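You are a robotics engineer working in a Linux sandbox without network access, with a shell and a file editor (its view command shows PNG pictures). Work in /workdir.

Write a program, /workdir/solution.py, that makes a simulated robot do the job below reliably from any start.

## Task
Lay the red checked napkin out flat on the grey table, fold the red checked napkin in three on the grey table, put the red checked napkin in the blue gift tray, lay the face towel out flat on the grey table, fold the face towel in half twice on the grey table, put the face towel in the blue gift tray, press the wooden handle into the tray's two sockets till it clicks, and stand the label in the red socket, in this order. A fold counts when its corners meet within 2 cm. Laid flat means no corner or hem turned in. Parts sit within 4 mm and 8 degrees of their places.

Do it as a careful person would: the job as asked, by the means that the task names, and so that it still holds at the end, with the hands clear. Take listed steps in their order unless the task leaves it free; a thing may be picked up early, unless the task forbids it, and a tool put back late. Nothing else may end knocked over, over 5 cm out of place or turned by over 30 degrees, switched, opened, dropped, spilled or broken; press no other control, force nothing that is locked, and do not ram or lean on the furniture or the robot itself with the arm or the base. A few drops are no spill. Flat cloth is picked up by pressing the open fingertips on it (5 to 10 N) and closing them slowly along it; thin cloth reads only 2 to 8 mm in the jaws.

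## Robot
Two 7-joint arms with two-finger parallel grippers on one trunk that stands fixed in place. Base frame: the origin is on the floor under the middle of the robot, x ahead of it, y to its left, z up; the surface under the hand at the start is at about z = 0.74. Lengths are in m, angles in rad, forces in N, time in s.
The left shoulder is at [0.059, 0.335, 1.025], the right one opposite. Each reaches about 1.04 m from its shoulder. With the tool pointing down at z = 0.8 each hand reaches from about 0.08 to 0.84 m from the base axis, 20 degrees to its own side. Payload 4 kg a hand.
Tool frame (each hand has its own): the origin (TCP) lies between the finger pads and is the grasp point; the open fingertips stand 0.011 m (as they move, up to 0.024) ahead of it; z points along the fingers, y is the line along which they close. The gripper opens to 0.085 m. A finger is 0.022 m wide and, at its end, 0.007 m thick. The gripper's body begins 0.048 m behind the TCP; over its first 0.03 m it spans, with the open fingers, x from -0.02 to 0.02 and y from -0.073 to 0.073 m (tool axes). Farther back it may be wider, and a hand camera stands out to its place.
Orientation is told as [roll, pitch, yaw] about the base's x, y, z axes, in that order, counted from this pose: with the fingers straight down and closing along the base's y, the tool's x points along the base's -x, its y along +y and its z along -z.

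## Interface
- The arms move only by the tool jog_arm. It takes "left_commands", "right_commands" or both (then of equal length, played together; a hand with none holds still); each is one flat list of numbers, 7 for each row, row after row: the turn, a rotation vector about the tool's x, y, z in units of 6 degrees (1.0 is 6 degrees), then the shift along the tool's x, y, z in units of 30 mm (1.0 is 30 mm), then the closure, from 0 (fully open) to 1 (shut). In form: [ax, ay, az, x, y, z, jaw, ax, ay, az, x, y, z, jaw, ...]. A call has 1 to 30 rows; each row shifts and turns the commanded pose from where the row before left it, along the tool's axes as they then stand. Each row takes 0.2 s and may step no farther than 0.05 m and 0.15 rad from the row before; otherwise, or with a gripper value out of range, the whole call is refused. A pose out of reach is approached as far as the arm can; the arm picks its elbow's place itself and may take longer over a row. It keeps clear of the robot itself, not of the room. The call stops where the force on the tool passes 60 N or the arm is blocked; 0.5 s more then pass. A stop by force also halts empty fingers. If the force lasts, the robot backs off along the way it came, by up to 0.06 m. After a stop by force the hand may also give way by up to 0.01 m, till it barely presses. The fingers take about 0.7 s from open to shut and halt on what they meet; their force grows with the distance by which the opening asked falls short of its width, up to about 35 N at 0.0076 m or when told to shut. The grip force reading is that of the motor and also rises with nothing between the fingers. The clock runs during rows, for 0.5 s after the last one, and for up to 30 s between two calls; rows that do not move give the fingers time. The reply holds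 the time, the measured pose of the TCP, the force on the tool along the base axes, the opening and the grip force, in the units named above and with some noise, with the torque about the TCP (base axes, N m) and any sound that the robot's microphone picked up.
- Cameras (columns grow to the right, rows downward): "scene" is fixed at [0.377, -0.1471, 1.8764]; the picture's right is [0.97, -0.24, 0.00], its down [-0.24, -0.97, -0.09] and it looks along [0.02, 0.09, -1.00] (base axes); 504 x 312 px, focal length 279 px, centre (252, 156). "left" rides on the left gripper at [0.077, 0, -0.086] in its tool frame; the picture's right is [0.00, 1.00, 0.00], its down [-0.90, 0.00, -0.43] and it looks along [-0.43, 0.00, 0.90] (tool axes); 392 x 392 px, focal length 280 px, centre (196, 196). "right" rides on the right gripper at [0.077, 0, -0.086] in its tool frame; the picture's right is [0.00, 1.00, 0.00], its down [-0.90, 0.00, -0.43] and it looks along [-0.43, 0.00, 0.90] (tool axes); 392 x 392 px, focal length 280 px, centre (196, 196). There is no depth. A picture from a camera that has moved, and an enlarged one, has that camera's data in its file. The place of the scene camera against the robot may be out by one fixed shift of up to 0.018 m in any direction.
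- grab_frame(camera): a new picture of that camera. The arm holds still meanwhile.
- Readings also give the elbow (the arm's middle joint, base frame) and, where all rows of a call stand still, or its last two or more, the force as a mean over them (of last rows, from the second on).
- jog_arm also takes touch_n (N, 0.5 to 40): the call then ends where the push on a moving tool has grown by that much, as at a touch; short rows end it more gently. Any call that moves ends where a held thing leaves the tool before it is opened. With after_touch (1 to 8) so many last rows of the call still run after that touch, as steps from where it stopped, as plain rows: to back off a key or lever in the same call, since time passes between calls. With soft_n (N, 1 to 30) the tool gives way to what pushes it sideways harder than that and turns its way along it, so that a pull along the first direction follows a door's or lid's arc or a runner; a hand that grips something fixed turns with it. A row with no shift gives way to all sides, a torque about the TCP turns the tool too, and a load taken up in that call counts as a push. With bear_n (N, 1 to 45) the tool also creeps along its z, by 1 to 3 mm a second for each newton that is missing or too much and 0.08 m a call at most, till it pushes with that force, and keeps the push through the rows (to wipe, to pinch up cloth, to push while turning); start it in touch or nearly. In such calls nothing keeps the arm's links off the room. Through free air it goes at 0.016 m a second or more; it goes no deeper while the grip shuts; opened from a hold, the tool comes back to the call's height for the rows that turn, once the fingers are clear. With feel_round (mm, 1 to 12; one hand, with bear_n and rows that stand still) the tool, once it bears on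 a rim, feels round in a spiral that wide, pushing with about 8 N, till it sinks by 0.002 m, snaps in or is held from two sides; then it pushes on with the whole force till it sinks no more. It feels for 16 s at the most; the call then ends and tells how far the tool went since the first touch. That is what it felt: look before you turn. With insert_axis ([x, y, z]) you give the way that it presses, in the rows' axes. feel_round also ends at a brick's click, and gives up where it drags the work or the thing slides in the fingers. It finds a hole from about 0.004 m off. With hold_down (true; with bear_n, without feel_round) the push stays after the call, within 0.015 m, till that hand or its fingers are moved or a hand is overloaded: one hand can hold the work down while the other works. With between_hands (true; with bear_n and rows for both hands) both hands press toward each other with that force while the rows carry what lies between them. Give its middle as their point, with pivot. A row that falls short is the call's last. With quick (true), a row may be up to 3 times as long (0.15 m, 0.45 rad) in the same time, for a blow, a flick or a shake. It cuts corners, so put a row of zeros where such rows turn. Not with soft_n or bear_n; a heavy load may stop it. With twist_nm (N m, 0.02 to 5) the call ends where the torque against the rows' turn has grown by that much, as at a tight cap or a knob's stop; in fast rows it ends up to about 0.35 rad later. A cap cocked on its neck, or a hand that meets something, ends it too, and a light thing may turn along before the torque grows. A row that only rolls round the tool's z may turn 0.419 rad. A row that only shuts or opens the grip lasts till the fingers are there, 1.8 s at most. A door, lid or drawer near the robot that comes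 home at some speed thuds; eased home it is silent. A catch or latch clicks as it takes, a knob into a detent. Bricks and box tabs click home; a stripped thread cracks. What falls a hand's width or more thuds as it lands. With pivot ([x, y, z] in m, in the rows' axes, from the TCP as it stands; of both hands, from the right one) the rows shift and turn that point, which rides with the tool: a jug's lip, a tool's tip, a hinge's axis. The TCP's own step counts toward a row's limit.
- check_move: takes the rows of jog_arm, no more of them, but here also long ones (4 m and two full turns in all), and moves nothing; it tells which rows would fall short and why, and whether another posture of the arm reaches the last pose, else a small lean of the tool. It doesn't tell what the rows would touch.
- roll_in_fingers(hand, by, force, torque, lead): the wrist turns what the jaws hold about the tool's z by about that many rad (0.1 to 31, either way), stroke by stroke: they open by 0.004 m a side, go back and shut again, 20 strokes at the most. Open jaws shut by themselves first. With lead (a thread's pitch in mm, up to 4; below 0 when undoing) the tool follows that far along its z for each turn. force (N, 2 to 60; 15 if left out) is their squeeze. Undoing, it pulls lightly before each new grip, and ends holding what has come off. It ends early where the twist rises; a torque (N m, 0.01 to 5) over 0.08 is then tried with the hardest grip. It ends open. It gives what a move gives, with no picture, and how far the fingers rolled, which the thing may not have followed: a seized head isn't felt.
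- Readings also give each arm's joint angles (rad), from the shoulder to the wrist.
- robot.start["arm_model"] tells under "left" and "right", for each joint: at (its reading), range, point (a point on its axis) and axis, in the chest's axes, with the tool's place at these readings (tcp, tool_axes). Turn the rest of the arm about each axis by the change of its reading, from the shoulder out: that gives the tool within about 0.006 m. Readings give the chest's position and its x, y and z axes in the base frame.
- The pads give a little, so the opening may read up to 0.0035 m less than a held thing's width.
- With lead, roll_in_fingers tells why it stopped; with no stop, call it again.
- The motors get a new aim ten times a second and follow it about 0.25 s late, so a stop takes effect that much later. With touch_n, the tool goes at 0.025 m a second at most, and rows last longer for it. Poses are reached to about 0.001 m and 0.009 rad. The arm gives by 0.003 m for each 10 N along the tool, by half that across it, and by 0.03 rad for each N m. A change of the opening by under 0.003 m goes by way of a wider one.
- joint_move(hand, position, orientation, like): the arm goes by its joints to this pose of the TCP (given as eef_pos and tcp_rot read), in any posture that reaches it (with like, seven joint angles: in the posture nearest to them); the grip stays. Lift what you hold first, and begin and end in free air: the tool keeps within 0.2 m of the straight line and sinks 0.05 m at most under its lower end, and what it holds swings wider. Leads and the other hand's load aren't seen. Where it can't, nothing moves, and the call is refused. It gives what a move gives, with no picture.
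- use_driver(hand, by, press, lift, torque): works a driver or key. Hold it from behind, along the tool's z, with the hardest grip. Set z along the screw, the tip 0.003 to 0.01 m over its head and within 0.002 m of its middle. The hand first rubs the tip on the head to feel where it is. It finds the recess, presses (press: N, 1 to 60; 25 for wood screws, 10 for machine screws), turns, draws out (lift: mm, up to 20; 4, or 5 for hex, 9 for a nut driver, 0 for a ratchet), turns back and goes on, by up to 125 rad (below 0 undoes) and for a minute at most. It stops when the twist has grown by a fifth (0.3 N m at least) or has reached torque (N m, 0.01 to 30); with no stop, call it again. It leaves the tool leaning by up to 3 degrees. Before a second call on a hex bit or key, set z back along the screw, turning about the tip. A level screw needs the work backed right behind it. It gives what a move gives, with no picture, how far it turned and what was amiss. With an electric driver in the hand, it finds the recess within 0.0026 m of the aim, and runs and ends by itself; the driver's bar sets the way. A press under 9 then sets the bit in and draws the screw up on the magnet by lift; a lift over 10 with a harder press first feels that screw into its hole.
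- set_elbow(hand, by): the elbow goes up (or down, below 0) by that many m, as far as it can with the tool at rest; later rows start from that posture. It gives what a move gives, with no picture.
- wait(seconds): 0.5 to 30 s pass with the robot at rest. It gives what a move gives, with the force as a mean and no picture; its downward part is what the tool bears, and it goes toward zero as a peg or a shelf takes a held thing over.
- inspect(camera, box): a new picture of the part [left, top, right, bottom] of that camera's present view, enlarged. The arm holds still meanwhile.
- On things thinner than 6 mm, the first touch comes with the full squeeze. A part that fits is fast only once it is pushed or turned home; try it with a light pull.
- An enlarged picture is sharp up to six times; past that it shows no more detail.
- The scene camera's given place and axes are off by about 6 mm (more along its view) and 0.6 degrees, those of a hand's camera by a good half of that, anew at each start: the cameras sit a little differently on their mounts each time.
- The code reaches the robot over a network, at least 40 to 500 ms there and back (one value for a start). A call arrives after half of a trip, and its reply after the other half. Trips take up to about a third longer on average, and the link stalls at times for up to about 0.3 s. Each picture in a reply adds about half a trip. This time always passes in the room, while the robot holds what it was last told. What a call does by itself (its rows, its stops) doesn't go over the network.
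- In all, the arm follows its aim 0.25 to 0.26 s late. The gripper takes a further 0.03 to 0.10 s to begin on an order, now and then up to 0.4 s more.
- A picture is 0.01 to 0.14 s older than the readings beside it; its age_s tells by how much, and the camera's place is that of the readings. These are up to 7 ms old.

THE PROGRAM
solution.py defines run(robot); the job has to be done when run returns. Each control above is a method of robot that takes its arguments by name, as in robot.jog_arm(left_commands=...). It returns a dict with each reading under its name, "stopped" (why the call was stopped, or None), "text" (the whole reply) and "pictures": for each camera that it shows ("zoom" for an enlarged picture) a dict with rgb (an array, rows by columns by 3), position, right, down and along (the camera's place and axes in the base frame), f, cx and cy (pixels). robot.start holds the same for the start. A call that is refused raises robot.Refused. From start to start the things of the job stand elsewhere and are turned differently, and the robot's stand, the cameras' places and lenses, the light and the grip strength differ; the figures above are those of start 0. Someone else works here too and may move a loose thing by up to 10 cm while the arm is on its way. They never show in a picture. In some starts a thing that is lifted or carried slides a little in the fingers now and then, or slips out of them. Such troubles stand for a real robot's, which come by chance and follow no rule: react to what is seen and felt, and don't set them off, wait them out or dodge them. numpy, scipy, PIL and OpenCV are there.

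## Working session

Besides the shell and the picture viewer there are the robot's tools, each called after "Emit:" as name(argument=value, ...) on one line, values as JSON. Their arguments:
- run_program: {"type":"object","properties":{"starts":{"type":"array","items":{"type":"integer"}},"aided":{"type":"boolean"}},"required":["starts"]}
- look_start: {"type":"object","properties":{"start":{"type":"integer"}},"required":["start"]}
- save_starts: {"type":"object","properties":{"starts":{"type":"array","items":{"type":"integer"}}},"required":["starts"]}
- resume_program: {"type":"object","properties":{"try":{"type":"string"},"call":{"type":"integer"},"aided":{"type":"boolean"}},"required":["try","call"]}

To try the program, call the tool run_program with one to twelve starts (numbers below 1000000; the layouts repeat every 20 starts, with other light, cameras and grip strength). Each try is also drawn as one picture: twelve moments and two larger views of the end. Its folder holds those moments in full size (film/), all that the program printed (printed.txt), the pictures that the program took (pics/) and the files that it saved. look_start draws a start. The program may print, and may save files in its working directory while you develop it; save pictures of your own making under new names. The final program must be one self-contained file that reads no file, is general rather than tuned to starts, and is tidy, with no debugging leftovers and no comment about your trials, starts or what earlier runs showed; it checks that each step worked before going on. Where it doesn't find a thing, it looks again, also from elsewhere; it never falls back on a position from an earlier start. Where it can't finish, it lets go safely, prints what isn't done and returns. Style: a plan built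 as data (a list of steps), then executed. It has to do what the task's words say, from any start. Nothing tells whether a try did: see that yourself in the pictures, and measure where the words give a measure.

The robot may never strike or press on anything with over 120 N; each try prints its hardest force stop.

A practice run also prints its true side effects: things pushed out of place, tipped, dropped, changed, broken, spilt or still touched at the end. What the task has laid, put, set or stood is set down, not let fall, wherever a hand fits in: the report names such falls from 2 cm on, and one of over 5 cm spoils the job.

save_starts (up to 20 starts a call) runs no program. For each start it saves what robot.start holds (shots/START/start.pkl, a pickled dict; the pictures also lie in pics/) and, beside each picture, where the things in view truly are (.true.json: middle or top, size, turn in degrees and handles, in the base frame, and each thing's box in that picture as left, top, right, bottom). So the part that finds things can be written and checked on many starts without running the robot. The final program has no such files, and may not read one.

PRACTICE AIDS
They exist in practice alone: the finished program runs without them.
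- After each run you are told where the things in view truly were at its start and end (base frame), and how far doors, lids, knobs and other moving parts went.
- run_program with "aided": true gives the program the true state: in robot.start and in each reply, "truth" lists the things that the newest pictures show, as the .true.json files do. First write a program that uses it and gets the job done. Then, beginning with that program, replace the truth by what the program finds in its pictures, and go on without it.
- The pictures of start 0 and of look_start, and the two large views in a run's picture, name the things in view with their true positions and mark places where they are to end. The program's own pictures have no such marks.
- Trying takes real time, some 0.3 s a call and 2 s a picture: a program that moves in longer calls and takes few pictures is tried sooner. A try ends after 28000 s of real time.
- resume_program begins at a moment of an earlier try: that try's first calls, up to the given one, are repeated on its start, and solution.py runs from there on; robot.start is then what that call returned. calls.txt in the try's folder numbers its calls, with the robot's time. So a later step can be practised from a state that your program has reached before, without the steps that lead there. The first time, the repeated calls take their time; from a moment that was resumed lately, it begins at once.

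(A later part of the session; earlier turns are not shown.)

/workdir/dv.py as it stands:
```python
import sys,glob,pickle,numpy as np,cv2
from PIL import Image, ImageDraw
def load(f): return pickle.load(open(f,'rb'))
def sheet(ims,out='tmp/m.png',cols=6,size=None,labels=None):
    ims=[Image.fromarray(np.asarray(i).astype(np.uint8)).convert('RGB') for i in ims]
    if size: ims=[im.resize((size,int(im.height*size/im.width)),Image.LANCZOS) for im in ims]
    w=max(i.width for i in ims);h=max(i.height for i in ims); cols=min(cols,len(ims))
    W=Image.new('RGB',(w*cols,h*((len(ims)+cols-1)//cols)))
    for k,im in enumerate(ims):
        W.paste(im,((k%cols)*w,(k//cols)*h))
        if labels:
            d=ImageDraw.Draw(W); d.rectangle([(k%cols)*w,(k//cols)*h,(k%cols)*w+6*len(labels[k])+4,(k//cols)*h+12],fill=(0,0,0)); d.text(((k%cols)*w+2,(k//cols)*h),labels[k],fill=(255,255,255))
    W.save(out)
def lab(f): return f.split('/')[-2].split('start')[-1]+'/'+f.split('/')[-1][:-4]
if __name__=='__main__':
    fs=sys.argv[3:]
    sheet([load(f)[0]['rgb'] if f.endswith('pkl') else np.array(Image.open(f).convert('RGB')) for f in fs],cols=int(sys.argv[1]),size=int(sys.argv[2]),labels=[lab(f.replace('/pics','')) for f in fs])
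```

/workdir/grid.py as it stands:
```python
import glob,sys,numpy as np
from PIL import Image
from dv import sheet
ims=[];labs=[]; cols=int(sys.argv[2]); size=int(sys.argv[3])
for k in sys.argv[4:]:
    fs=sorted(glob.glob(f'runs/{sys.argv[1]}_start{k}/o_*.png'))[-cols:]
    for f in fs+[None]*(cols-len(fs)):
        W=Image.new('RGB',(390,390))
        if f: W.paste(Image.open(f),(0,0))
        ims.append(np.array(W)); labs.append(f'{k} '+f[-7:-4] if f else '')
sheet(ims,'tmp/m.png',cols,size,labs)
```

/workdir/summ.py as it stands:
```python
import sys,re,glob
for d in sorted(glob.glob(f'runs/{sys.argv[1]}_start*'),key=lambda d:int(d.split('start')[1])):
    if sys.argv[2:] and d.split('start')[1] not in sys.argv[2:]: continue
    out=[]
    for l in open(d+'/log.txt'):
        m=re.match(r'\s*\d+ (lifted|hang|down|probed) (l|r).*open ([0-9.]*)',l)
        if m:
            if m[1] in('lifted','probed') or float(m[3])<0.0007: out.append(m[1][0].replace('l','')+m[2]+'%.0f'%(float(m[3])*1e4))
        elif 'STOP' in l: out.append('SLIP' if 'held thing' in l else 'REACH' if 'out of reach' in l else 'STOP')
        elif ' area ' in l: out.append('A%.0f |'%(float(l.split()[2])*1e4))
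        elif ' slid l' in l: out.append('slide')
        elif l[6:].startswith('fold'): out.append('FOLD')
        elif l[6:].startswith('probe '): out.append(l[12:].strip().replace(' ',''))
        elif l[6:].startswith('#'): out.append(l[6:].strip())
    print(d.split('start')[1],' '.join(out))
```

View /workdir/tmp/m.png

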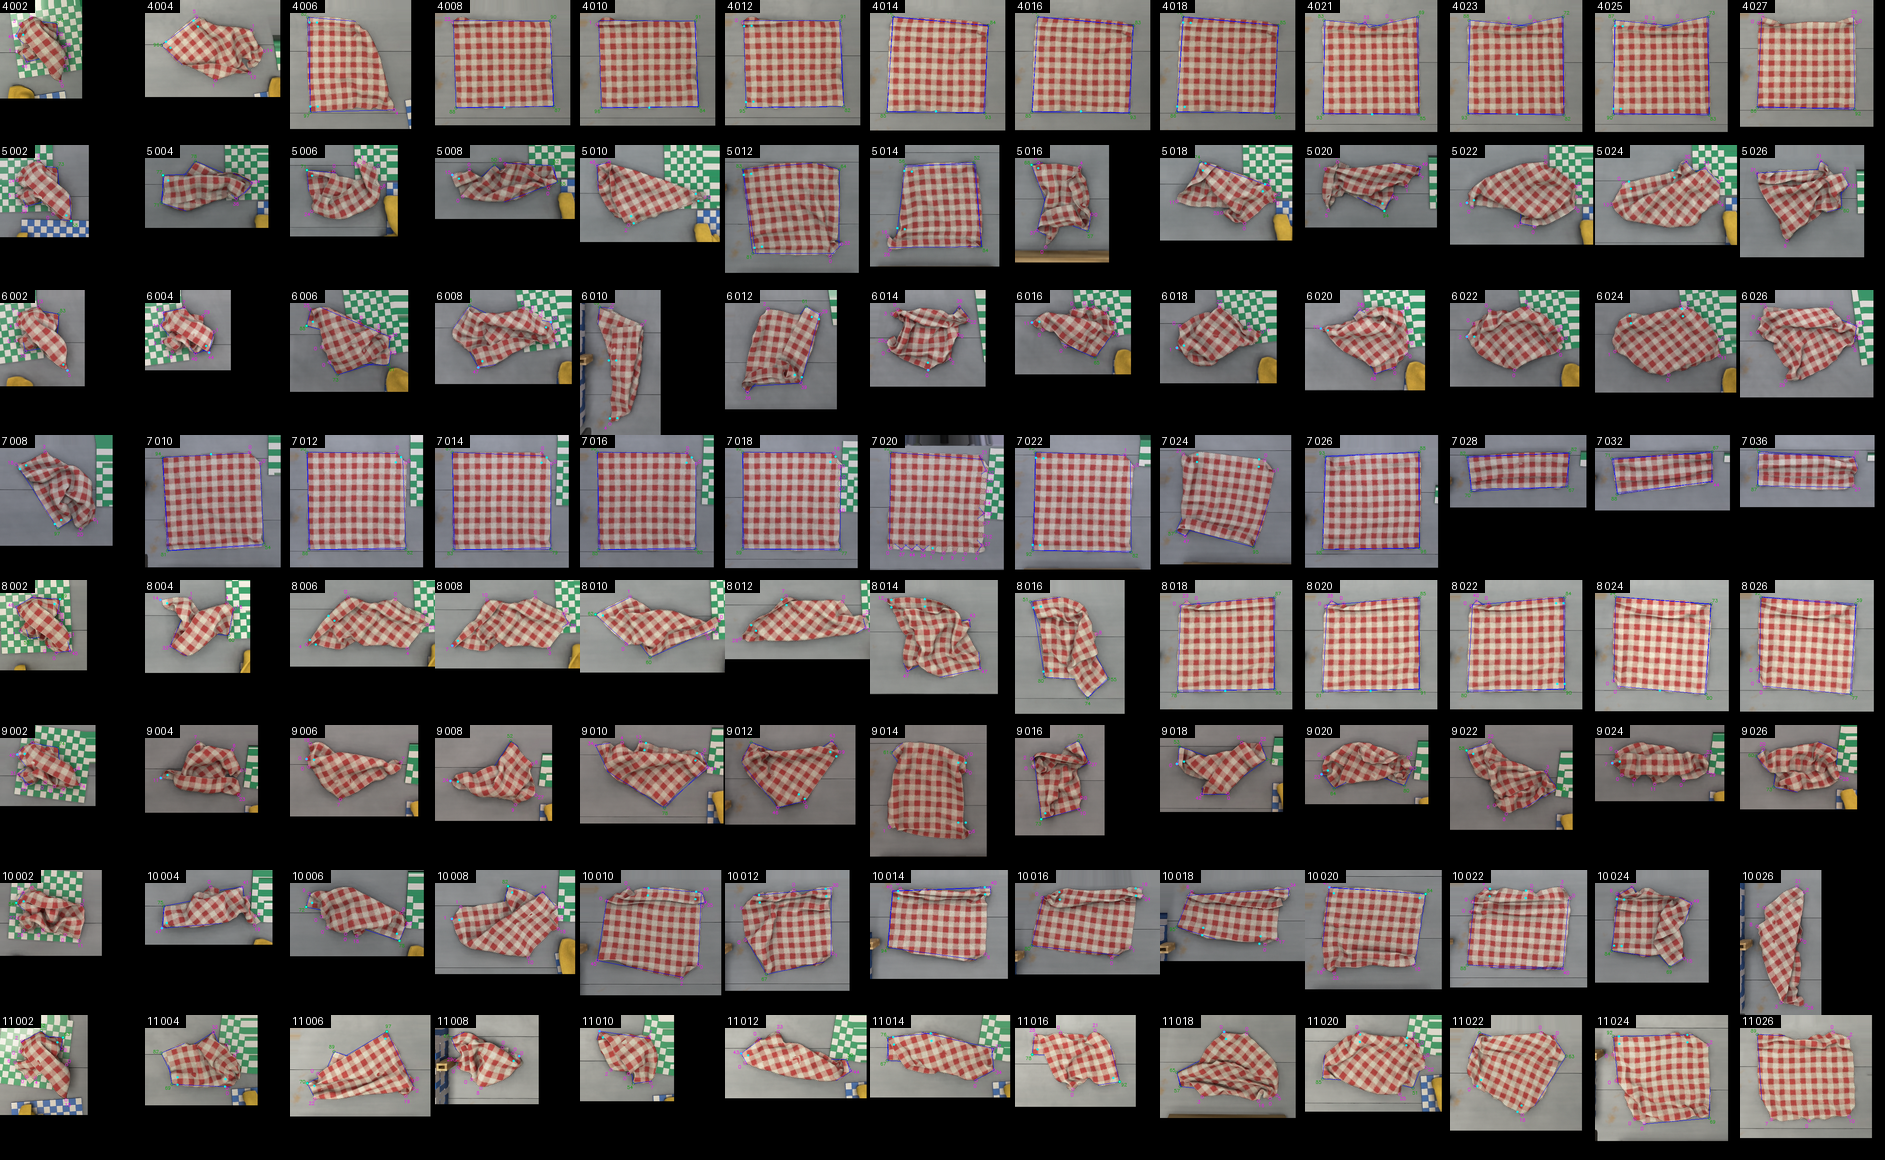

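```bash
cd /workdir && ls runs | sed 's/_start.*//' | uniq | tr '\n' ' '; for r in 014 015 016 017; do echo "== $r"; python3 summ.py $r | cut -c1-420; done; diff old/src_018/52_spread.py src/52_spread.py | head -150
```

```text
002 003 004 005 006 007 008 009 010 011 012 013 014 015 016 017 018 019 == 014
0 l30 r0 A374 | l0 A405 | l42 r38 A344 | l37 r19 SLIP hr0 A281 | l30 r69 A551 | l24 r28 A754 | l29 r24 A749 |
1 l57 r22 SLIP hr1 A326 | l32 r38 A428 | l39 r37 A751 | l42 r0 A766 | l41 r46 A766 | l26 r35 A758 | l39 r20 A758 |
2 l44 r2 A368 | l59 r45 A407 | l38 r40 A635 | l42 r45 A759 | l42 r41 A758 | l44 r39 A753 | l43 r38 A758 |
3 l18 A249 | l19 r15 A301 | SLIP l17 r0 A319 | l17 r13 A652 | l0 r17 A669 | l17 r16 A619 | SLIP l0 r1 A630 |
4 l23 A253 | l14 A344 | l0 r15 A333 | SLIP l0 r18 A325 | l20 r21 A401 | l23 r14 A638 | l18 r1 A646 |
5 l21 A253 | l2 A260 | l21 A323 | r22 A226 | l16 A157 | l14 A278 | l16 r14 A492 |
6 l0 A138 | l21 A169 | l20 A246 | l0 A252 | l20 r22 A321 | r2 A334 | r21 A428 |
7 l18 A264 | r17 A354 | r14 A318 | r19 A421 | l1 r1 A414 | l18 r22 A510 | l22 r17 A655 |
8 l25 A190 | l1 A197 | l1 A202 | l19 A224 | r16 A246 | l82 r20 hl1 A175 | l5 A181 |
9 l16 r15 A201 | l0 A195 | l0 A192 | l17 r6 A179 | l12 r20 SLIP A193 | l26 A205 | l1 A214 |
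10 l19 A275 | r17 A285 | l18 A338 | l18 r17 A377 | l22 r12 A436 | l18 r17 A645 | l16 r0 A657 |
11 l25 A194 | l0 A209 | l17 A321 | l20 r18 A632 | l18 r21 A687 | l14 r16 A663 | l0 r13 A664 |
== 015
11 A383 | slide A433 |
== 016
1 
== 017
0 A372 | l75 r2 r45 A748 | slide A773 | FOLD l36 r36 A384 | (0.035,0.01,7,0)0True l40 pl40 (0.045,-0.006,8,0)1True l72 pl72 (0.045,-0.006,16,0.13)0True r66 pr66 A384 | FOLD l45 r69 A175 |
1 A363 | SLIP l45 r0 r0 r3 A389 | l47 r0 r0 SLIP r0 A401 | l42 r8 A409 | l37 r38 A715 | slide A762 | l40 r42 A753 | FOLD l42 r39 A393 | (0.05,0.012,10,0)0True l100 pl100 (0.045,-0.006,8,0.13)1True l72 pl72 (0.04,0.01,20,0)0True r40 pr40 A388 | FOLD l85 r80 REACH A181 |
2 A383 | l45 r1 r41 SLIP hr0 A399 | l41 r65 A513 | l47 r0 r55 SLIP hr0 A340 | l67 r81 A359 | l35 r46 A748 | FOLD l38 r41 A391 | (0.045,-0.006,8,0)0True l104 pl104 (0.045,-0.006,16,0.13)1True l79 pl76 (0.035,0.01,7,0)0True r42 pr42 A384 | FOLD REACH l0 r0 l75 r108 A212 |
3 A380 | SLIP l35 r0 r49 A697 | slide A773 | FOLD l35 r41 A395 | (0.045,-0.006,16,0.13)1True l43 pl43 (0.035,0.01,7,0)0True l39 pl39 (0.045,-0.006,8,0)1True r66 pr66 A393 | FOLD A393 |
4 A388 | l45 r0 r35 A405 | l33 r39 A757 | FOLD l37 r67 REACH REACH REACH A389 | (0.04,0.01,20,0)1True l86 pl82 (0.05,0.012,10,0)0True l86 pl86 (0.045,-0.006,8,0.13)1True REACH REACH REACH r3 pr3 REACH REACH REACH A389 | FOLD REACH REACH l1 r0 REACH REACH l1 r1 REACH REACH l1 r0 REACH REACH REACH A355 |
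5 A383 | l37 r11 SLIP hl2 hr0 A80 | l0 l0 l35 A331 | l73 r0 r52 A352 | l41 r42 A505 | l41 r36 A566 | REACH l37 r35 A762 | FOLD l43 r31 A377 | (0.035,0.01,7,0)1True l46 pl46 (0.045,-0.006,8,0)0True l85 pl85 (0.045,-0.006,16,0.13)1True r78 pr78 A376 | FOLD l105 r80 A169 |
6 A135 | l0 l0 l1 A127 | l0 l20 A189 | r19 A217 | r1 r23 A210 | l0 r16 l17 A317 | l0 r16 l19 A217 | l19 r1 r18 A643 | slide A682 | FOLD l23 r21 A422 | FOLD l22 r0 r22 A193 | (0.035,0.01,7,0)1True l24 pl24 (0.045,-0.006,8,0.13)1False A190 |
7 A134 | l15 A196 | l23 A247 | l17 A321 | l25 r0 r20 A419 | l21 r18 A564 | SLIP l1 r9 l10 hl0 hr5 A198 | l20 r21 A276 | l19 r21 A238 | l28 r20 A274 | l12 r25 A457 |
8 A131 | l15 A208 | l29 A355 | l0 r16 l18 A590 | l0 r2 l19 r21 A552 | l14 r15 A643 | slide A688 | l15 r20 SLIP dl2 A665 | slide A694 | l6 r0 l19 r23 A603 | l18 r14 A634 |
9 A131 | l23 A238 | l14 r18 A256 | l0 r21 l26 A487 | l97 r14
10 A161 | l19 A296 | l18 r23 A337 | l17 r16 A448 | SLIP l13 r1 r18 A622 | slide A685 | SLIP l2 r0 l18 r0 r18 A520 | l20 r18 A556 | l19 r13 A625 | slide A694 | SLIP l0 r15 l20 A642 | FOLD l20 r14 A413 | FOLD l16 r13 A190 | (0.045,-0.006,16,0.13)1True l77 pl76 (0.05,0.012,10,0)1True r28 pr28 A176 |
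11 A148 | l19 A218 | l22 r15 A594 | l15 r17 A649 | slide A684 | l18 r17 A642 | slide A699 | l16 r0 r13 A638 | slide A691 | FOLD l16 r16 A453 | FOLD A459 | (0.04,0.01,20,0)1True l16 pl16 (0.045,-0.006,8,0)1True r13 pr13 A434 |
64,67c64,66
<         if len(held) == 2 and V['press']:
<             self.press_open(HANDS, grip.pinch.gap)
<         else:
<             self.let_go(HANDS)
---
>         if len(held) == 2:
>             self.press_open(grip, HANDS)
>         self.let_go(HANDS)
104c103
<         pinch = V['pinch']() if 'pinch' in V else self.cloth.pinch
---
>         pinch = self.cloth.pinch
120,122c119,123
<     def slide(self, edge, travel):
<         """Draws the cloth over the table with fingertips pressed on one hem, which pulls out pleats and tucks."""
<         arms, grip = self.arms, self.steady_grip(edge.bites(0.025), PRESS, travel)
---
>     def slide(self, edge, x):
>         """Draws the cloth over the table by fingertips pressed on one hem, which pulls out pleats and tucks."""
>         arms, outward = self.arms, -np.sign(edge.inward[0])
>         travel = np.array([x, self.lane]) - edge.middle
>         grip = self.steady_grip(edge.bites(0.025), PRESS, travel)
127,128c128,130
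<         arms.move({h: shifted(arms.aim[h], *(travel + 0.004 * unit(b.at - edge.middle))) for h, b in grip.bites.items()},
<                   speed=0.05, bear_n=PRESS.force)
---
>         goals = {h: np.array([x, self.lane + SIDE[h] * (edge.length / 2 - 0.022)]) for h in HANDS}
>         goals = {h: goals[h] - (outward * AHEAD + b.inward) * (PRESS.margin + PRESS.gap / 2) - b.at for h, b in grip.bites.items()}
>         arms.move({h: shifted(arms.aim[h], *goals[h]) for h in HANDS}, speed=0.05, bear_n=PRESS.force)
132a135,150
>     def wipe(self, outline, edge):
>         """Stretches the cloth where its rim falls short of this edge: one finger holds it while the other wipes outward."""
>         beside = min((e for e in outline.edges() if abs(e.way @ edge.way) < 0.5), key=lambda e: np.linalg.norm(e.middle - edge.worst))
>         at_corner = (edge.worst - beside.middle) @ beside.inward < 0.02
>         rim = outline.ring[np.linalg.norm(outline.ring - edge.worst, axis=1).argmin()]
>         bite = Bite(rim, unit(edge.inward + beside.inward * at_corner))
>         grip = self.one_hand_grip(bite, WIPE)
>         log('# wipe', rim, edge.fault, at_corner, grip is not None)
>         draw(outline, [rim, rim + bite.inward * 0.02], 'o')
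>         if grip is None:
>             return
>         self.come_over(grip)
>         self.press_on(grip.poses, WIPE)
>         self.work_fingers(grip, grip.poses, WIPE.gap + 0.03, bear_n=WIPE.force)
>         self.arms.move({h: shifted(self.arms.aim[h], dz=0.12) for h in grip.poses})
> 
135c153
<         return outline.area > 0.97 * side ** 2 and all(abs(e.length - side) < 0.01 and e.fault < 0.008 for e in outline.edges())
---
>         return outline.area > 0.97 * side ** 2 and all(abs(e.length - side) < 0.009 and e.fault < 0.007 for e in outline.edges())
138c156
<         trail, just_laid = None, False
---
>         trail, slides, wipes = None, 0, 0
140c158
<             outline = self.look()
---
>             outline, side = self.look(), self.cloth.side
144,145c162,167
<             if just_laid and abs(trail[0]) > 0.5 and outline.area > 0.88 * self.cloth.side ** 2:
<                 edge = outline.edge(trail)
---
>             edges = outline.edges()
>             nearly = outline.area > 0.88 * side ** 2 and abs(outline.edge(AHEAD).inward[0]) > 0.85
>             short = min(e.length for e in edges) < side - 0.009
>             if nearly and (slides == 0 or short and slides < 2):
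>                 outward = -np.sign(outline.middle[0] - 0.51)
>                 edge = outline.edge(outward * AHEAD)
147,148c169,173
<                 self.slide(edge, np.array([0.5 + 0.185 * trail[0] - edge.middle[0], 0]))
<                 just_laid = False
---
>                 self.slide(edge, 0.69 if outward > 0 else 0.335)
>                 slides += 1
>             elif nearly and not short and wipes < 4:
>                 self.wipe(outline, max(edges, key=lambda e: e.fault))
>                 wipes += 1
150,151c175
<                 trail = self.take_up_and_lay(outline, trail)
<                 just_laid = trail is not None
---
>                 trail, slides, wipes = self.take_up_and_lay(outline, trail), 0, 0
```

```bash
cd /workdir && python3 grid.py 017 13 145 6 7 8 9 10 11 && cp tmp/m.png tmp/m17.png; cat runs/019_start7/log.txt | cut -c1-250 | tail -52
```

```text
 1007 area 0.0519 len [0.2127, 0.2126, 0.2345, 0.2572] fault [0.0121, 0.0132, 0.0228, 0.0228] mid [0.5593, -0.1182] True
 1007 true [[0.694, -0.043, 0.748], [0.477, 0.002, 0.741], [0.445, -0.231, 0.744], [0.646, -0.243, 0.758]] top 0.766
 1007 choice 0.1736 [[0.461, -0.026], [0.448, -0.193]] False
 1012 pinch (0.032, 0.007, 7, 0) 0
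 1022 touch left t 339.1 p [0.485, -0.023, 0.766, 1.492, 0.302, -0.002] err [-0.1, 0.2, 2.4, 0.0, 0.0, 0.0] F [-0.4, 1.3, 8.0] open 0.0319 q [0.2, 0.9, -0.6, 1.6, 0.3, 0.6, 0.8]  
 1022 touch right t 339.1 p [0.471, -0.2, 0.767, -1.649, 0.3, 0.002] err [-0.2, -0.2, 2.1, 0.0, 0.0, 0.0] F [-1.5, -1.4, 7.0] open 0.0314 q [-0.3, 0.8, -0.6, 2.0, 0.4, 0.4, 1.0]  
 1027 shut left t 340.7 p [0.5, -0.026, 0.767, 1.491, 0.305, 0.002] err [-0.3, 0.1, 2.3, 0.0, 0.0, 0.0] F [-1.9, 0.8, 7.8] open 0.0019 q [0.2, 0.9, -0.6, 1.6, 0.3, 0.6, 0.9]  
 1027 shut right t 340.7 p [0.486, -0.201, 0.767, -1.644, 0.304, 0.005] err [-0.1, -0.1, 2.2, 0.0, 0.0, 0.0] F [-1.0, -0.4, 7.4] open 0.0015 q [-0.4, 0.8, -0.7, 1.9, 0.4, 0.4, 1.0]  
 1032 lifted left t 342.0 p [0.503, -0.025, 0.774, 1.492, 0.302, 0.004] err [0.1, 1.2, -3.1, 1.0, -3.0, 2.0] F [0.1, 0.4, -0.4] open 0.0019 q [0.2, 0.9, -0.6, 1.6, 0.3, 0.6, 0.9]  
 1032 lifted right t 342.0 p [0.49, -0.201, 0.776, -1.646, 0.303, 0.007] err [0.9, 0.4, -0.8, -2.0, -1.0, 2.0] F [-0.1, 0.3, 0.3] open 0.0015 q [-0.4, 0.8, -0.7, 1.9, 0.4, 0.5, 1.0]  
 1050 stretched 0.1613 0.1734
 1066 hang left t 350.6 p [0.491, -0.021, 1.088, 1.574, 0.255, -0.003] err [1.1, 0.0, 0.2, 3.2, 2.7, -3.0] F [0.6, 0.0, -0.1] open 0.0019 q [0.2, 0.6, -0.6, 1.1, 0.1, 1.4, 0.8]  
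 1066 hang right t 350.6 p [0.489, -0.199, 1.09, -1.572, 0.255, 0.002] err [-1.0, -0.3, 2.4, -1.2, 2.7, 2.0] F [-0.5, -0.7, 0.2] open 0.0015 q [-0.5, 0.4, -1.0, 1.4, 0.1, 1.4, 1.1]  
 1100 down left t 356.9 p [0.385, -0.022, 0.771, 1.573, 0.256, -0.002] err [0.3, -0.8, -0.4, 2.2, 3.7, -2.0] F [1.2, -1.1, -0.2] open 0.0019 q [0.4, 0.8, -0.5, 1.9, 0.3, 0.4, 0.6]  
 1100 down right t 356.9 p [0.386, -0.199, 0.772, -1.571, 0.258, 0.0] err [0.5, -0.0, 0.3, -0.2, 5.7, 0.0] F [0.4, 0.2, 0.5] open 0.0015 q [-0.3, 0.7, -0.6, 2.2, 0.5, 0.3, 0.9]  
 1134 area 0.0672 len [0.2618, 0.2511, 0.2609, 0.2628] fault [0.0077, 0.0038, 0.0038, 0.0077] mid [0.4628, -0.1161] True
 1134 true (2 9 z18) (2 1 z1) (10 2 z13) (-5 7 z17) [[0.584, -0.248, 0.758], [0.587, 0.01, 0.741], [0.329, 0.006, 0.753], [0.337, -0.238, 0.757]] top 0.761
 1134 fold (array([ 0.59327551, -0.24989268]), array([0.58912877, 0.01099759])) (0.036, 0.06966666666666667, 7, 0) [[0.5, -0.0, 0.76, 1.59, 0.0, 0.0], [0.51, -0.24, 0.76, -1.55, 0.15, -0.0]]
 1140 pinch (0.036, 0.06966666666666667, 7, 0) 0
 1150 touch left t 377.6 p [0.502, -0.005, 0.764, 1.59, 0.0, -0.004] err [-0.0, -0.0, 2.7, 0.0, 0.0, 0.0] F [-0.2, -0.1, 9.0] open 0.0358 q [0.4, 0.9, -0.5, 1.4, 0.5, 0.9, 0.5]  
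 1150 touch right t 377.6 p [0.506, -0.24, 0.766, -1.553, 0.145, 0.002] err [-0.1, -0.2, 2.1, 0.0, 0.0, 0.0] F [-0.7, -1.6, 7.1] open 0.0356 q [-0.3, 0.9, -0.7, 1.8, 0.6, 0.7, 0.9]  
 1161 shut left t 379.2 p [0.486, -0.006, 0.765, 1.585, 0.003, -0.005] err [0.2, 0.1, 2.0, 0.0, 0.0, 0.0] F [1.6, 0.4, 6.6] open 0.002 q [0.4, 0.9, -0.5, 1.5, 0.5, 0.8, 0.5]  
 1161 shut right t 379.2 p [0.489, -0.24, 0.766, -1.553, 0.15, 0.007] err [0.3, 0.2, 1.7, 0.0, 0.0, 0.0] F [2.3, 1.0, 5.5] open 0.002 q [-0.3, 0.8, -0.7, 1.9, 0.6, 0.6, 0.9]  
 1169 lifted left t 380.6 p [0.48, -0.005, 0.773, 1.585, 0.0, 0.0] err [-2.4, 0.9, -2.1, 0.0, -3.0, 5.0] F [0.4, 0.3, -0.4] open 0.002 q [0.4, 0.9, -0.5, 1.5, 0.5, 0.9, 0.5]  
 1169 lifted right t 380.6 p [0.485, -0.241, 0.776, -1.555, 0.15, 0.002] err [-0.9, -0.6, -1.0, -2.0, 0.0, -5.0] F [0.4, -0.2, 0.4] open 0.002 q [-0.4, 0.8, -0.7, 1.9, 0.6, 0.6, 0.9]  
 1202 down left t 386.9 p [0.482, -0.002, 0.772, 1.585, -0.005, 0.005] err [-1.9, 0.8, -1.2, -1.7, -5.0, 5.0] F [-0.5, 0.2, -0.1] open 0.002 q [0.4, 0.9, -0.4, 1.5, 0.5, 0.9, 0.5]  
 1202 down right t 386.9 p [0.49, -0.236, 0.771, -1.555, 0.145, -0.005] err [-1.9, 0.4, -2.6, -0.1, -5.0, -5.0] F [-0.9, 0.1, 0.0] open 0.002 q [-0.3, 0.8, -0.7, 1.9, 0.6, 0.6, 0.9]  
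 1221 area 0.0257 len [0.2764, 0.0914, 0.2583, 0.1004] fault [0.0061, 0.0055, 0.0051, 0.0061] mid [0.4779, -0.1143] True
 1221 true (-6 97 259 -2 z3) (-0 100 -0 256 z1) (96 4 4 271 z14) (87 4 272 2 z1) [[0.533, -0.245, 0.743], [0.525, 0.015, 0.741], [0.429, 0.017, 0.754], [0.44, -0.252, 0.741]] top 0.759
 1221 #long (0.045, -0.006, 8, 0.08)
 1228 pinch (0.045, -0.006, 8, 0.08) 0
 1241 touch left t 403.6 p [0.439, -0.007, 0.764, 1.611, -0.002, -0.07] err [-0.2, 0.2, 2.8, 0.0, 0.0, 0.0] F [-1.6, 1.6, 9.2] open 0.0461 q [0.5, 0.9, -0.5, 1.7, 0.6, 0.7, 0.3]  
 1241 touch right t 403.6 p [0.449, -0.229, 0.765, -1.531, 0.298, 0.07] err [-0.1, 0.1, 2.6, 0.0, 0.0, 0.0] F [-0.8, 0.5, 8.8] open 0.0456 q [-0.4, 0.8, -0.7, 2.1, 0.5, 0.3, 1.1]  
 1252 shut left t 405.7 p [0.461, -0.008, 0.766, 1.609, 0.002, -0.082] err [-0.3, -0.2, 2.6, 0.0, 0.0, 0.0] F [-2.2, -1.3, 8.7] open 0.0095 q [0.4, 0.9, -0.5, 1.6, 0.6, 0.7, 0.3]  
 1252 shut right t 405.7 p [0.472, -0.228, 0.768, -1.527, 0.299, 0.078] err [-0.4, 0.1, 2.3, 0.0, 0.0, 0.0] F [-2.5, 0.8, 7.6] open 0.0085 q [-0.4, 0.8, -0.7, 2.0, 0.5, 0.4, 1.1]  
 1259 lifted left t 406.9 p [0.465, -0.005, 0.774, 1.613, -0.003, -0.077] err [0.1, 2.9, -1.8, 4.0, -5.0, 5.0] F [-0.2, -0.4, -1.3] open 0.0094 q [0.4, 0.9, -0.5, 1.6, 0.6, 0.8, 0.3]  
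 1259 lifted right t 406.9 p [0.474, -0.229, 0.777, -1.531, 0.297, 0.075] err [-0.9, -0.7, -0.8, -4.0, -2.0, -3.0] F [-0.6, 0.0, 0.6] open 0.0076 q [-0.4, 0.8, -0.7, 2.0, 0.5, 0.4, 1.1]  
 1268 #held [[0.546, -0.24, 0.741], [0.53, 0.015, 0.741], [0.459, 0.016, 0.792], [0.471, -0.246, 0.796]] top 0.8
 1302 area 0.0243 len [0.2696, 0.0969, 0.261, 0.0868] fault [0.0052, 0.0035, 0.0055, 0.0055] mid [0.4919, -0.1168] True
 1302 true (-1 97 261 -1 z1) (2 85 0 261 z1) (86 0 8 261 z12) (96 1 268 2 z12) [[0.552, -0.241, 0.741], [0.522, 0.019, 0.741], [0.438, 0.01, 0.752], [0.456, -0.249, 0.752]] top 0.765
 1302 #nogrip ends
 1302 #long (0.04, 0.007, 12, 0)
 1307 pinch (0.04, 0.007, 12, 0) 0
 1318 touch left t 429.2 p [0.467, -0.01, 0.764, 1.642, 0.007, 0.003] err [-0.3, 0.2, 4.2, 0.0, 0.0, 0.0] F [-2.2, 1.5, 13.9] open 0.0407 q [0.4, 0.9, -0.5, 1.5, 0.5, 0.8, 0.4]  
 1318 touch right t 429.2 p [0.481, -0.225, 0.766, -1.504, 0.295, -0.002] err [-0.1, -0.3, 3.4, 0.0, 0.0, 0.0] F [-1.0, -2.3, 11.5] open 0.0404 q [-0.4, 0.9, -0.7, 1.9, 0.5, 0.6, 1.1]  
 1327 shut left t 430.8 p [0.485, -0.011, 0.767, 1.635, 0.01, 0.002] err [-0.5, 0.0, 4.0, 0.0, 0.0, 0.0] F [-3.2, 0.0, 13.3] open 0.0082 q [0.4, 0.9, -0.5, 1.5, 0.5, 0.9, 0.4]  
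 1327 shut right t 430.8 p [0.499, -0.222, 0.768, -1.501, 0.299, -0.002] err [-0.6, -0.0, 4.6, 0.0, 0.0, 0.0] F [-3.8, -0.1, 15.3] open 0.0056 q [-0.4, 0.9, -0.7, 1.8, 0.5, 0.6, 1.2]  
 1334 lifted left t 432.0 p [0.49, -0.008, 0.77, 1.639, 0.009, 0.003] err [0.9, 3.3, -4.2, 4.0, -1.0, 1.0] F [0.3, 1.0, 0.0] open 0.0073 q [0.4, 0.9, -0.5, 1.5, 0.5, 0.9, 0.4]  
 1334 lifted right t 432.0 p [0.503, -0.222, 0.775, -1.501, 0.299, 0.0] err [0.4, -0.6, -0.9, 0.0, 0.0, 2.0] F [-0.4, 0.6, 1.6] open 0.0028 q [-0.4, 0.9, -0.8, 1.8, 0.5, 0.6, 1.2]  
 1347 #held [[0.553, -0.239, 0.743], [0.526, 0.017, 0.741], [0.467, 0.007, 0.767], [0.489, -0.243, 0.763]] top 0.798
 1396 area 0.0239 len [0.0923, 0.2557, 0.0915, 0.2731] fault [0.0051, 0.0114, 0.0134, 0.0134] mid [0.494, -0.1156] True
 1396 true (10 81 -3 260 z1) (93 -2 15 258 z1) (89 4 268 2 z1) (2 91 254 -1 z2) [[0.537, 0.014, 0.741], [0.454, 0.013, 0.741], [0.445, -0.243, 0.741], [0.532, -0.247, 0.742]] top 0.771
```

View /workdir/tmp/m17.png

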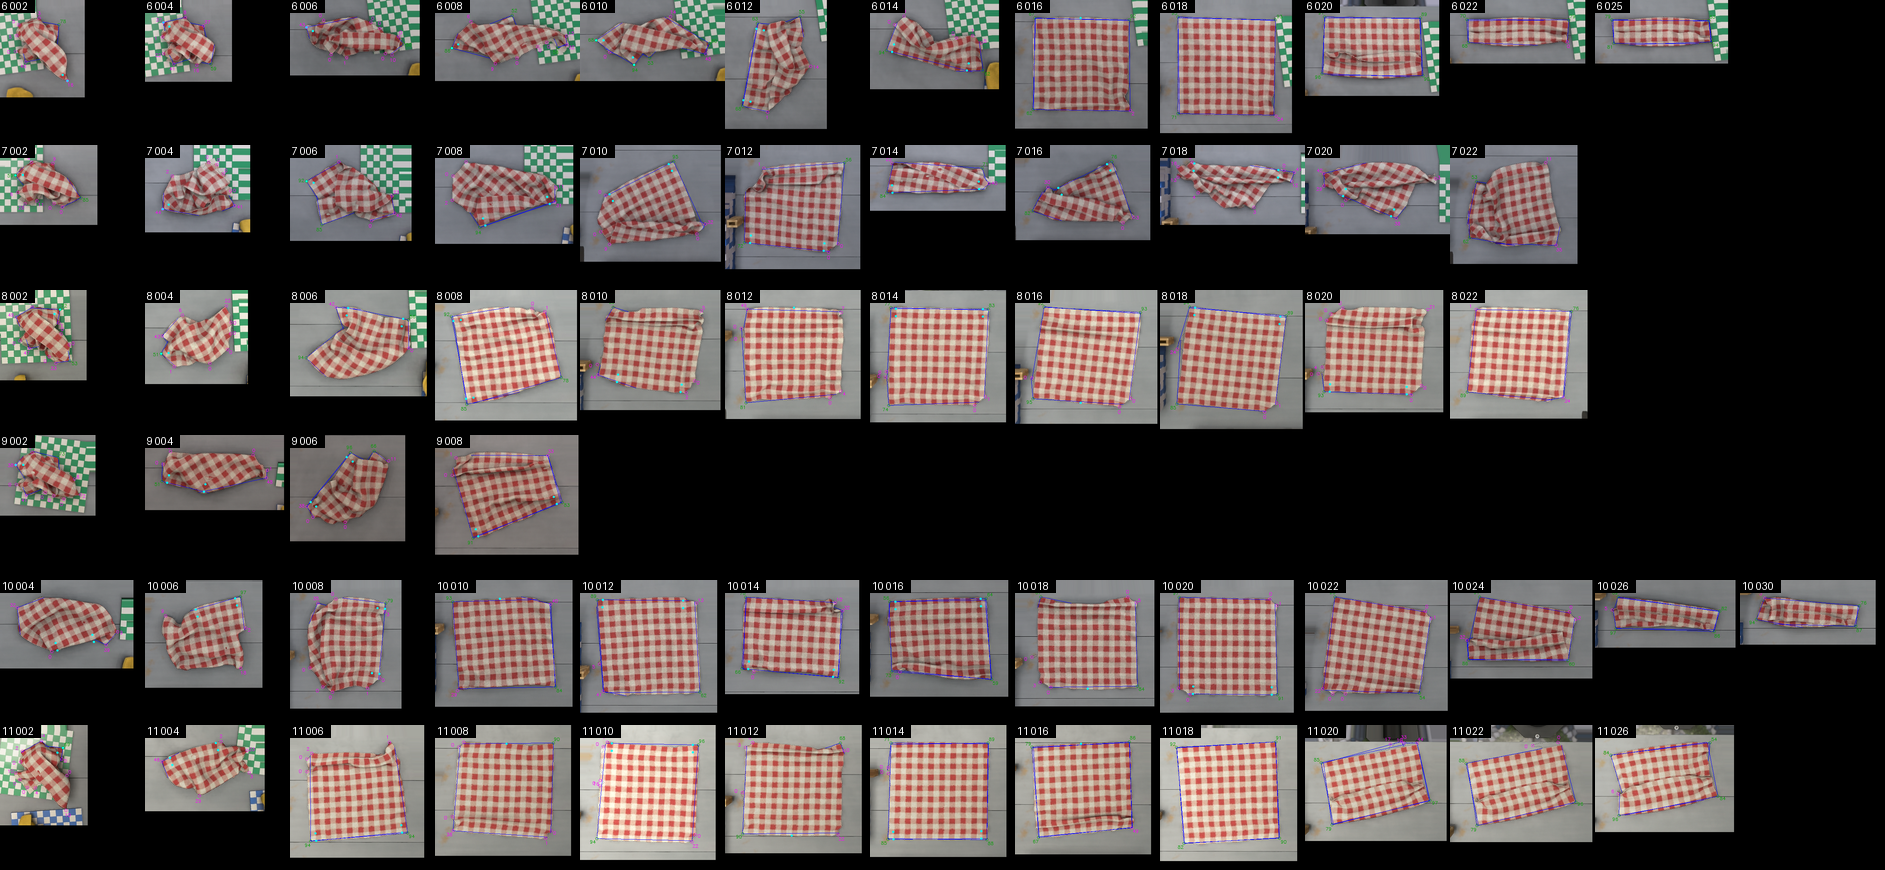

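```bash
cd /workdir && grep -h -B3 -A2 "STOP" runs/019_start{5,9,6}/log.txt | cut -c1-420 | head -60; python3 grid.py 019 13 300 6 9 >/dev/null; python3 - <<'E'
import glob,numpy as np
from PIL import Image
from dv import sheet
ims=[];labs=[]
for k in (6,9):
    for f in sorted(glob.glob(f'runs/019_start{k}/o_*.png'))[:12]:
        W=Image.new('RGB',(390,390)); W.paste(Image.open(f),(0,0)); ims.append(np.array(W)); labs.append(f'{k} '+f[-7:-4])
sheet(ims,'tmp/m.png',6,320,labs)
E
```

```text
  705 area 0.0599 len [0.263, 0.2412, 0.2315, 0.2528] fault [0.0181, 0.012, 0.0129, 0.0181] mid [0.5617, -0.1196] True
  705 true (3 1 z1) (32 -13 z2) (3 18 z1) (11 7 z19) [[0.682, -0.226, 0.741], [0.657, 0.016, 0.742], [0.454, 0.001, 0.741], [0.454, -0.251, 0.759]] top 0.759
  705 choice 0.6824 [[0.471, -0.253], [0.667, -0.223]] False
  712 STOP None ['left hand out of reach, approached as far as the arm can: row 20 (row 20: the arm would meet the other arm; short by 0.021 m and 0.017 rad)'] {'left': [0.464, -0.162, 0.974, 0.22, 0.017, 0.002], 'right': [0.649, -0.192, 0.968, -2.759, -0.003, 0.002]}
  712 pinch (0.032, 0.007, 7, 0) 0
  731 touch left t 208.2 p [0.47, -0.23, 0.765, 0.149, -0.009, -0.002] err [0.0, 0.1, 1.8, 0.0, 0.0, 0.0] F [0.1, 0.8, 6.0] open 0.0322 q [0.9, 1.2, -0.0, 0.7, 0.0, 1.2, 2.0]  
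--
  839 area 0.05 len [0.1999, 0.2246, 0.2313, 0.2321] fault [0.0097, 0.0168, 0.007, 0.0097] mid [0.5844, -0.1024] True
  839 true [[0.683, -0.241, 0.746], [0.691, 0.009, 0.742], [0.465, -0.01, 0.757], [0.47, -0.194, 0.751]] top 0.762
  840 choice 0.3368 [[0.486, -0.198], [0.64, -0.216]] False
  846 STOP None ['left hand out of reach, approached as far as the arm can: row 24 (row 24: the arm would meet the other arm; short by 0.024 m and 0.035 rad)'] {'left': [0.486, -0.157, 0.964, -0.1, 0.003, -0.003], 'right': [0.642, -0.195, 0.946, -3.269, -0.003, -0.003]}
  846 pinch (0.032, 0.007, 7, 0) 0
  866 touch left t 258.0 p [0.489, -0.175, 0.765, -0.115, 0.002, -0.005] err [-0.1, 0.1, 1.8, 0.0, 0.0, 0.0] F [-0.5, 0.7, 6.0] open 0.0316 q [0.8, 1.1, -0.1, 0.9, 0.1, 1.1, 2.3]  
--
  921 stretched 0.1559 0.1083
  947 hang left t 271.4 p [0.479, -0.048, 1.094, 1.536, 0.328, 0.01] err [-11.4, -22.8, 6.3, -34.8, 32.3, 10.0] F [-5.3, -36.1, -0.1] open 0.0016 q [0.7, 0.5, 0.2, 1.1, -0.4, 1.4, 1.1]  
  947 hang right t 271.4 p [0.485, -0.176, 1.091, -1.56, 0.3, 0.003] err [-4.9, 19.3, 3.3, 10.8, 4.3, 3.0] F [4.3, 35.7, -0.5] open 0.0021 q [-0.4, 0.4, -0.8, 1.4, -0.0, 1.4, 1.2]  
  981 STOP stopped in row 26 (left hand): the arm was blocked; the commanded pose [] {'left': [0.639, -0.054, 0.781, 1.529, 0.335, 0.002], 'right': [0.648, -0.173, 0.778, -1.559, 0.321, 0.007]}
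  981 down left t 277.8 p [0.639, -0.054, 0.781, 1.529, 0.335, 0.002] err [-0.0, -1.0, 0.1, 0.0, 0.0, 0.0] F [-0.2, -6.4, 0.3] open 0.0016 q [0.5, 1.1, 0.1, 1.0, -0.5, 1.0, 1.4] stopped in row 26 (left hand): the arm w 
  981 down right t 277.8 p [0.649, -0.172, 0.778, -1.559, 0.321, 0.007] err [0.2, 0.8, 0.2, 0.0, 0.0, 0.0] F [1.5, 5.4, 0.8] open 0.0021 q [-0.2, 1.0, -0.6, 1.3, 0.2, 0.9, 1.3] stopped in row 26 (left hand): the arm w 
--
  849 area 0.0479 len [0.2464, 0.2098, 0.2485, 0.1832] fault [0.0167, 0.0167, 0.0213, 0.0213] mid [0.5673, -0.1236] True
  849 true [[0.694, -0.029, 0.742], [0.476, -0.025, 0.754], [0.445, -0.206, 0.745], [0.662, -0.215, 0.741]] top 0.773
  849 choice 0.1477 [[0.489, -0.022], [0.65, -0.022]] False
  855 STOP None ['left hand out of reach, approached as far as the arm can: row 23 (row 23: the arm would meet the other arm; short by 0.013 m and 0.017 rad)'] {'left': [0.487, -0.036, 0.956, 0.017, -0.002, 0.005], 'right': [0.648, -0.045, 0.943, -3.136, 0.0, 0.005]}
  855 pinch (0.032, 0.007, 7, 0) 0
  880 touch left t 241.6 p [0.489, -0.048, 0.765, 0.002, -0.003, -0.007] err [-0.4, 0.1, 2.4, 0.0, 0.0, 0.0] F [-2.4, 0.5, 8.1] open 0.0324 q [0.3, 1.2, -1.0, 1.4, 1.0, 1.1, 1.8]  
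--
  893 lifted left t 244.1 p [0.49, -0.066, 0.774, -0.002, -0.003, -0.005] err [-1.0, 0.6, -1.9, -2.0, 2.0, 0.0] F [0.1, 0.4, -0.1] open 0.0023 q [0.3, 1.2, -1.0, 1.3, 1.0, 1.2, 1.8]  
  893 lifted right t 244.1 p [0.65, -0.064, 0.772, -3.14, -0.002, -0.007] err [-0.9, -2.9, -3.2, -2.0, -5.0, 4.0] F [0.0, -0.7, 0.1] open 0.0026 q [0.3, 1.1, -0.2, 1.0, 0.2, 1.1, -0.5]  
  924 stretched 0.1608 0.0981
  933 STOP stopped in row 2 (right hand): the arm was blocked; the commanded pose [] {'left': [0.477, -0.046, 1.093, 1.527, 0.318, 0.003], 'right': [0.485, -0.16, 1.096, -1.578, 0.356, -0.009]}
  953 hang left t 253.9 p [0.478, -0.047, 1.088, 1.525, 0.316, 0.003] err [0.9, -1.3, -4.4, -2.0, -2.0, 0.0] F [-2.0, -5.5, 0.4] open 0.002 q [0.1, 0.6, -1.0, 1.1, 0.3, 1.4, 0.7]  
  953 hang right t 253.9 p [0.486, -0.16, 1.093, -1.58, 0.358, -0.01] err [1.3, 0.0, -2.7, -2.0, 2.0, -1.0] F [1.9, 5.6, 0.2] open 0.0026 q [-0.3, 0.4, -0.7, 1.4, -0.1, 1.3, 1.3]  
 1003 STOP stopped in row 28 (left hand): the arm was blocked; the commanded pose [] {'left': [0.385, -0.069, 0.787, 1.531, 0.416, -0.028], 'right': [0.393, -0.184, 0.777, -1.572, 0.311, 0.023]}
 1003 down left t 260.7 p [0.384, -0.07, 0.787, 1.531, 0.416, -0.028] err [-0.2, -1.2, -0.2, 0.0, 0.0, 0.0] F [-1.6, -7.7, -0.6] open 0.002 q [0.3, 0.8, -0.7, 1.9, 0.7, 0.3, 0.3] stopped in row 28 (left hand): the arm w 
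 1003 down right t 260.7 p [0.393, -0.183, 0.778, -1.572, 0.311, 0.023] err [0.2, 1.2, 0.4, 0.0, 0.0, 0.0] F [1.6, 7.7, 1.5] open 0.0026 q [-0.2, 0.7, -0.5, 2.2, 0.1, 0.2, 1.3] stopped in row 28 (left hand): the arm w 
--
  528 area 0.0241 len [0.1077, 0.2641, 0.0685, 0.2661] fault [0.0335, 0.0127, 0.0258, 0.0335] mid [0.5066, -0.2191] True
  528 true [[0.674, -0.247, 0.75], [0.65, -0.199, 0.749], [0.417, -0.161, 0.758], [0.37, -0.275, 0.756]] top 0.766
  528 choice 0.1424 [[0.667, -0.252], [0.511, -0.255]] False
  535 STOP None ['left hand out of reach, approached as far as the arm can: row 21 (row 21: the arm would meet the other arm; short by 0.021 m and 0.017 rad)'] {'left': [0.497, -0.163, 0.972, 0.099, -0.122, 0.004], 'right': [0.651, -0.22, 0.969, -2.892, -0.002, -0.005]}
  535 pinch (0.032, 0.007, 7, 0) 0
  571 touch left t 173.3 p [0.51, -0.236, 0.767, 0.024, -0.157, 0.0] err [-0.1, 0.0, 2.3, 0.0, 0.0, 0.0] F [-0.4, 0.1, 7.6] open 0.0322 q [0.8, 1.3, -0.8, 0.6, 0.9, 1.3, 1.9]  
--
  582 shut right t 174.7 p [0.666, -0.215, 0.766, -3.115, 0.0, 0.009] err [-0.1, -0.2, 2.0, 0.0, 0.0, 0.0] F [-0.6, -1.2, 6.8] open 0.0024 q [0.1, 1.0, -0.1, 1.1, 0.2, 1.0, -0.3]  
  592 lifted left t 176.2 p [0.509, -0.216, 0.774, 0.028, -0.15, -0.002] err [0.2, 1.7, -4.3, -2.0, 9.0, 7.0] F [-0.1, 0.1, -1.4] open 0.0015 q [0.7, 1.3, -0.8, 0.8, 0.9, 1.3, 1.8]  
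  592 lifted right t 176.2 p [0.665, -0.21, 0.772, -3.115, 0.0, 0.0] err [-0.9, 1.7, -3.1, 0.0, 0.0, -9.0] F [-0.5, -0.1, -0.3] open 0.0024 q [0.1, 1.0, -0.1, 1.1, 0.1, 1.0, -0.3]  
  602 STOP None ['left hand out of reach, approached as far as the arm can: row 2 (row 2: the arm would meet the other arm; short by 0.02 m and 0.035 rad)'] {'left': [0.508, -0.216, 0.822, 0.026, -0.234, 0.005], 'right': [0.671, -0.212, 0.841, -3.117, -0.222, -0.007]}
  644 stretched 0.1538 0.1292
  665 hang left t 193.1 p [0.486, -0.032, 1.088, 1.574, 0.312, 0.0] err [-3.7, -5.9, 0.0, 3.2, 6.9, 0.0] F [-0.6, -10.7, 0.2] open 0.0015 q [0.1, 0.6, -0.9, 1.1, 0.2, 1.3, 0.7]  
```

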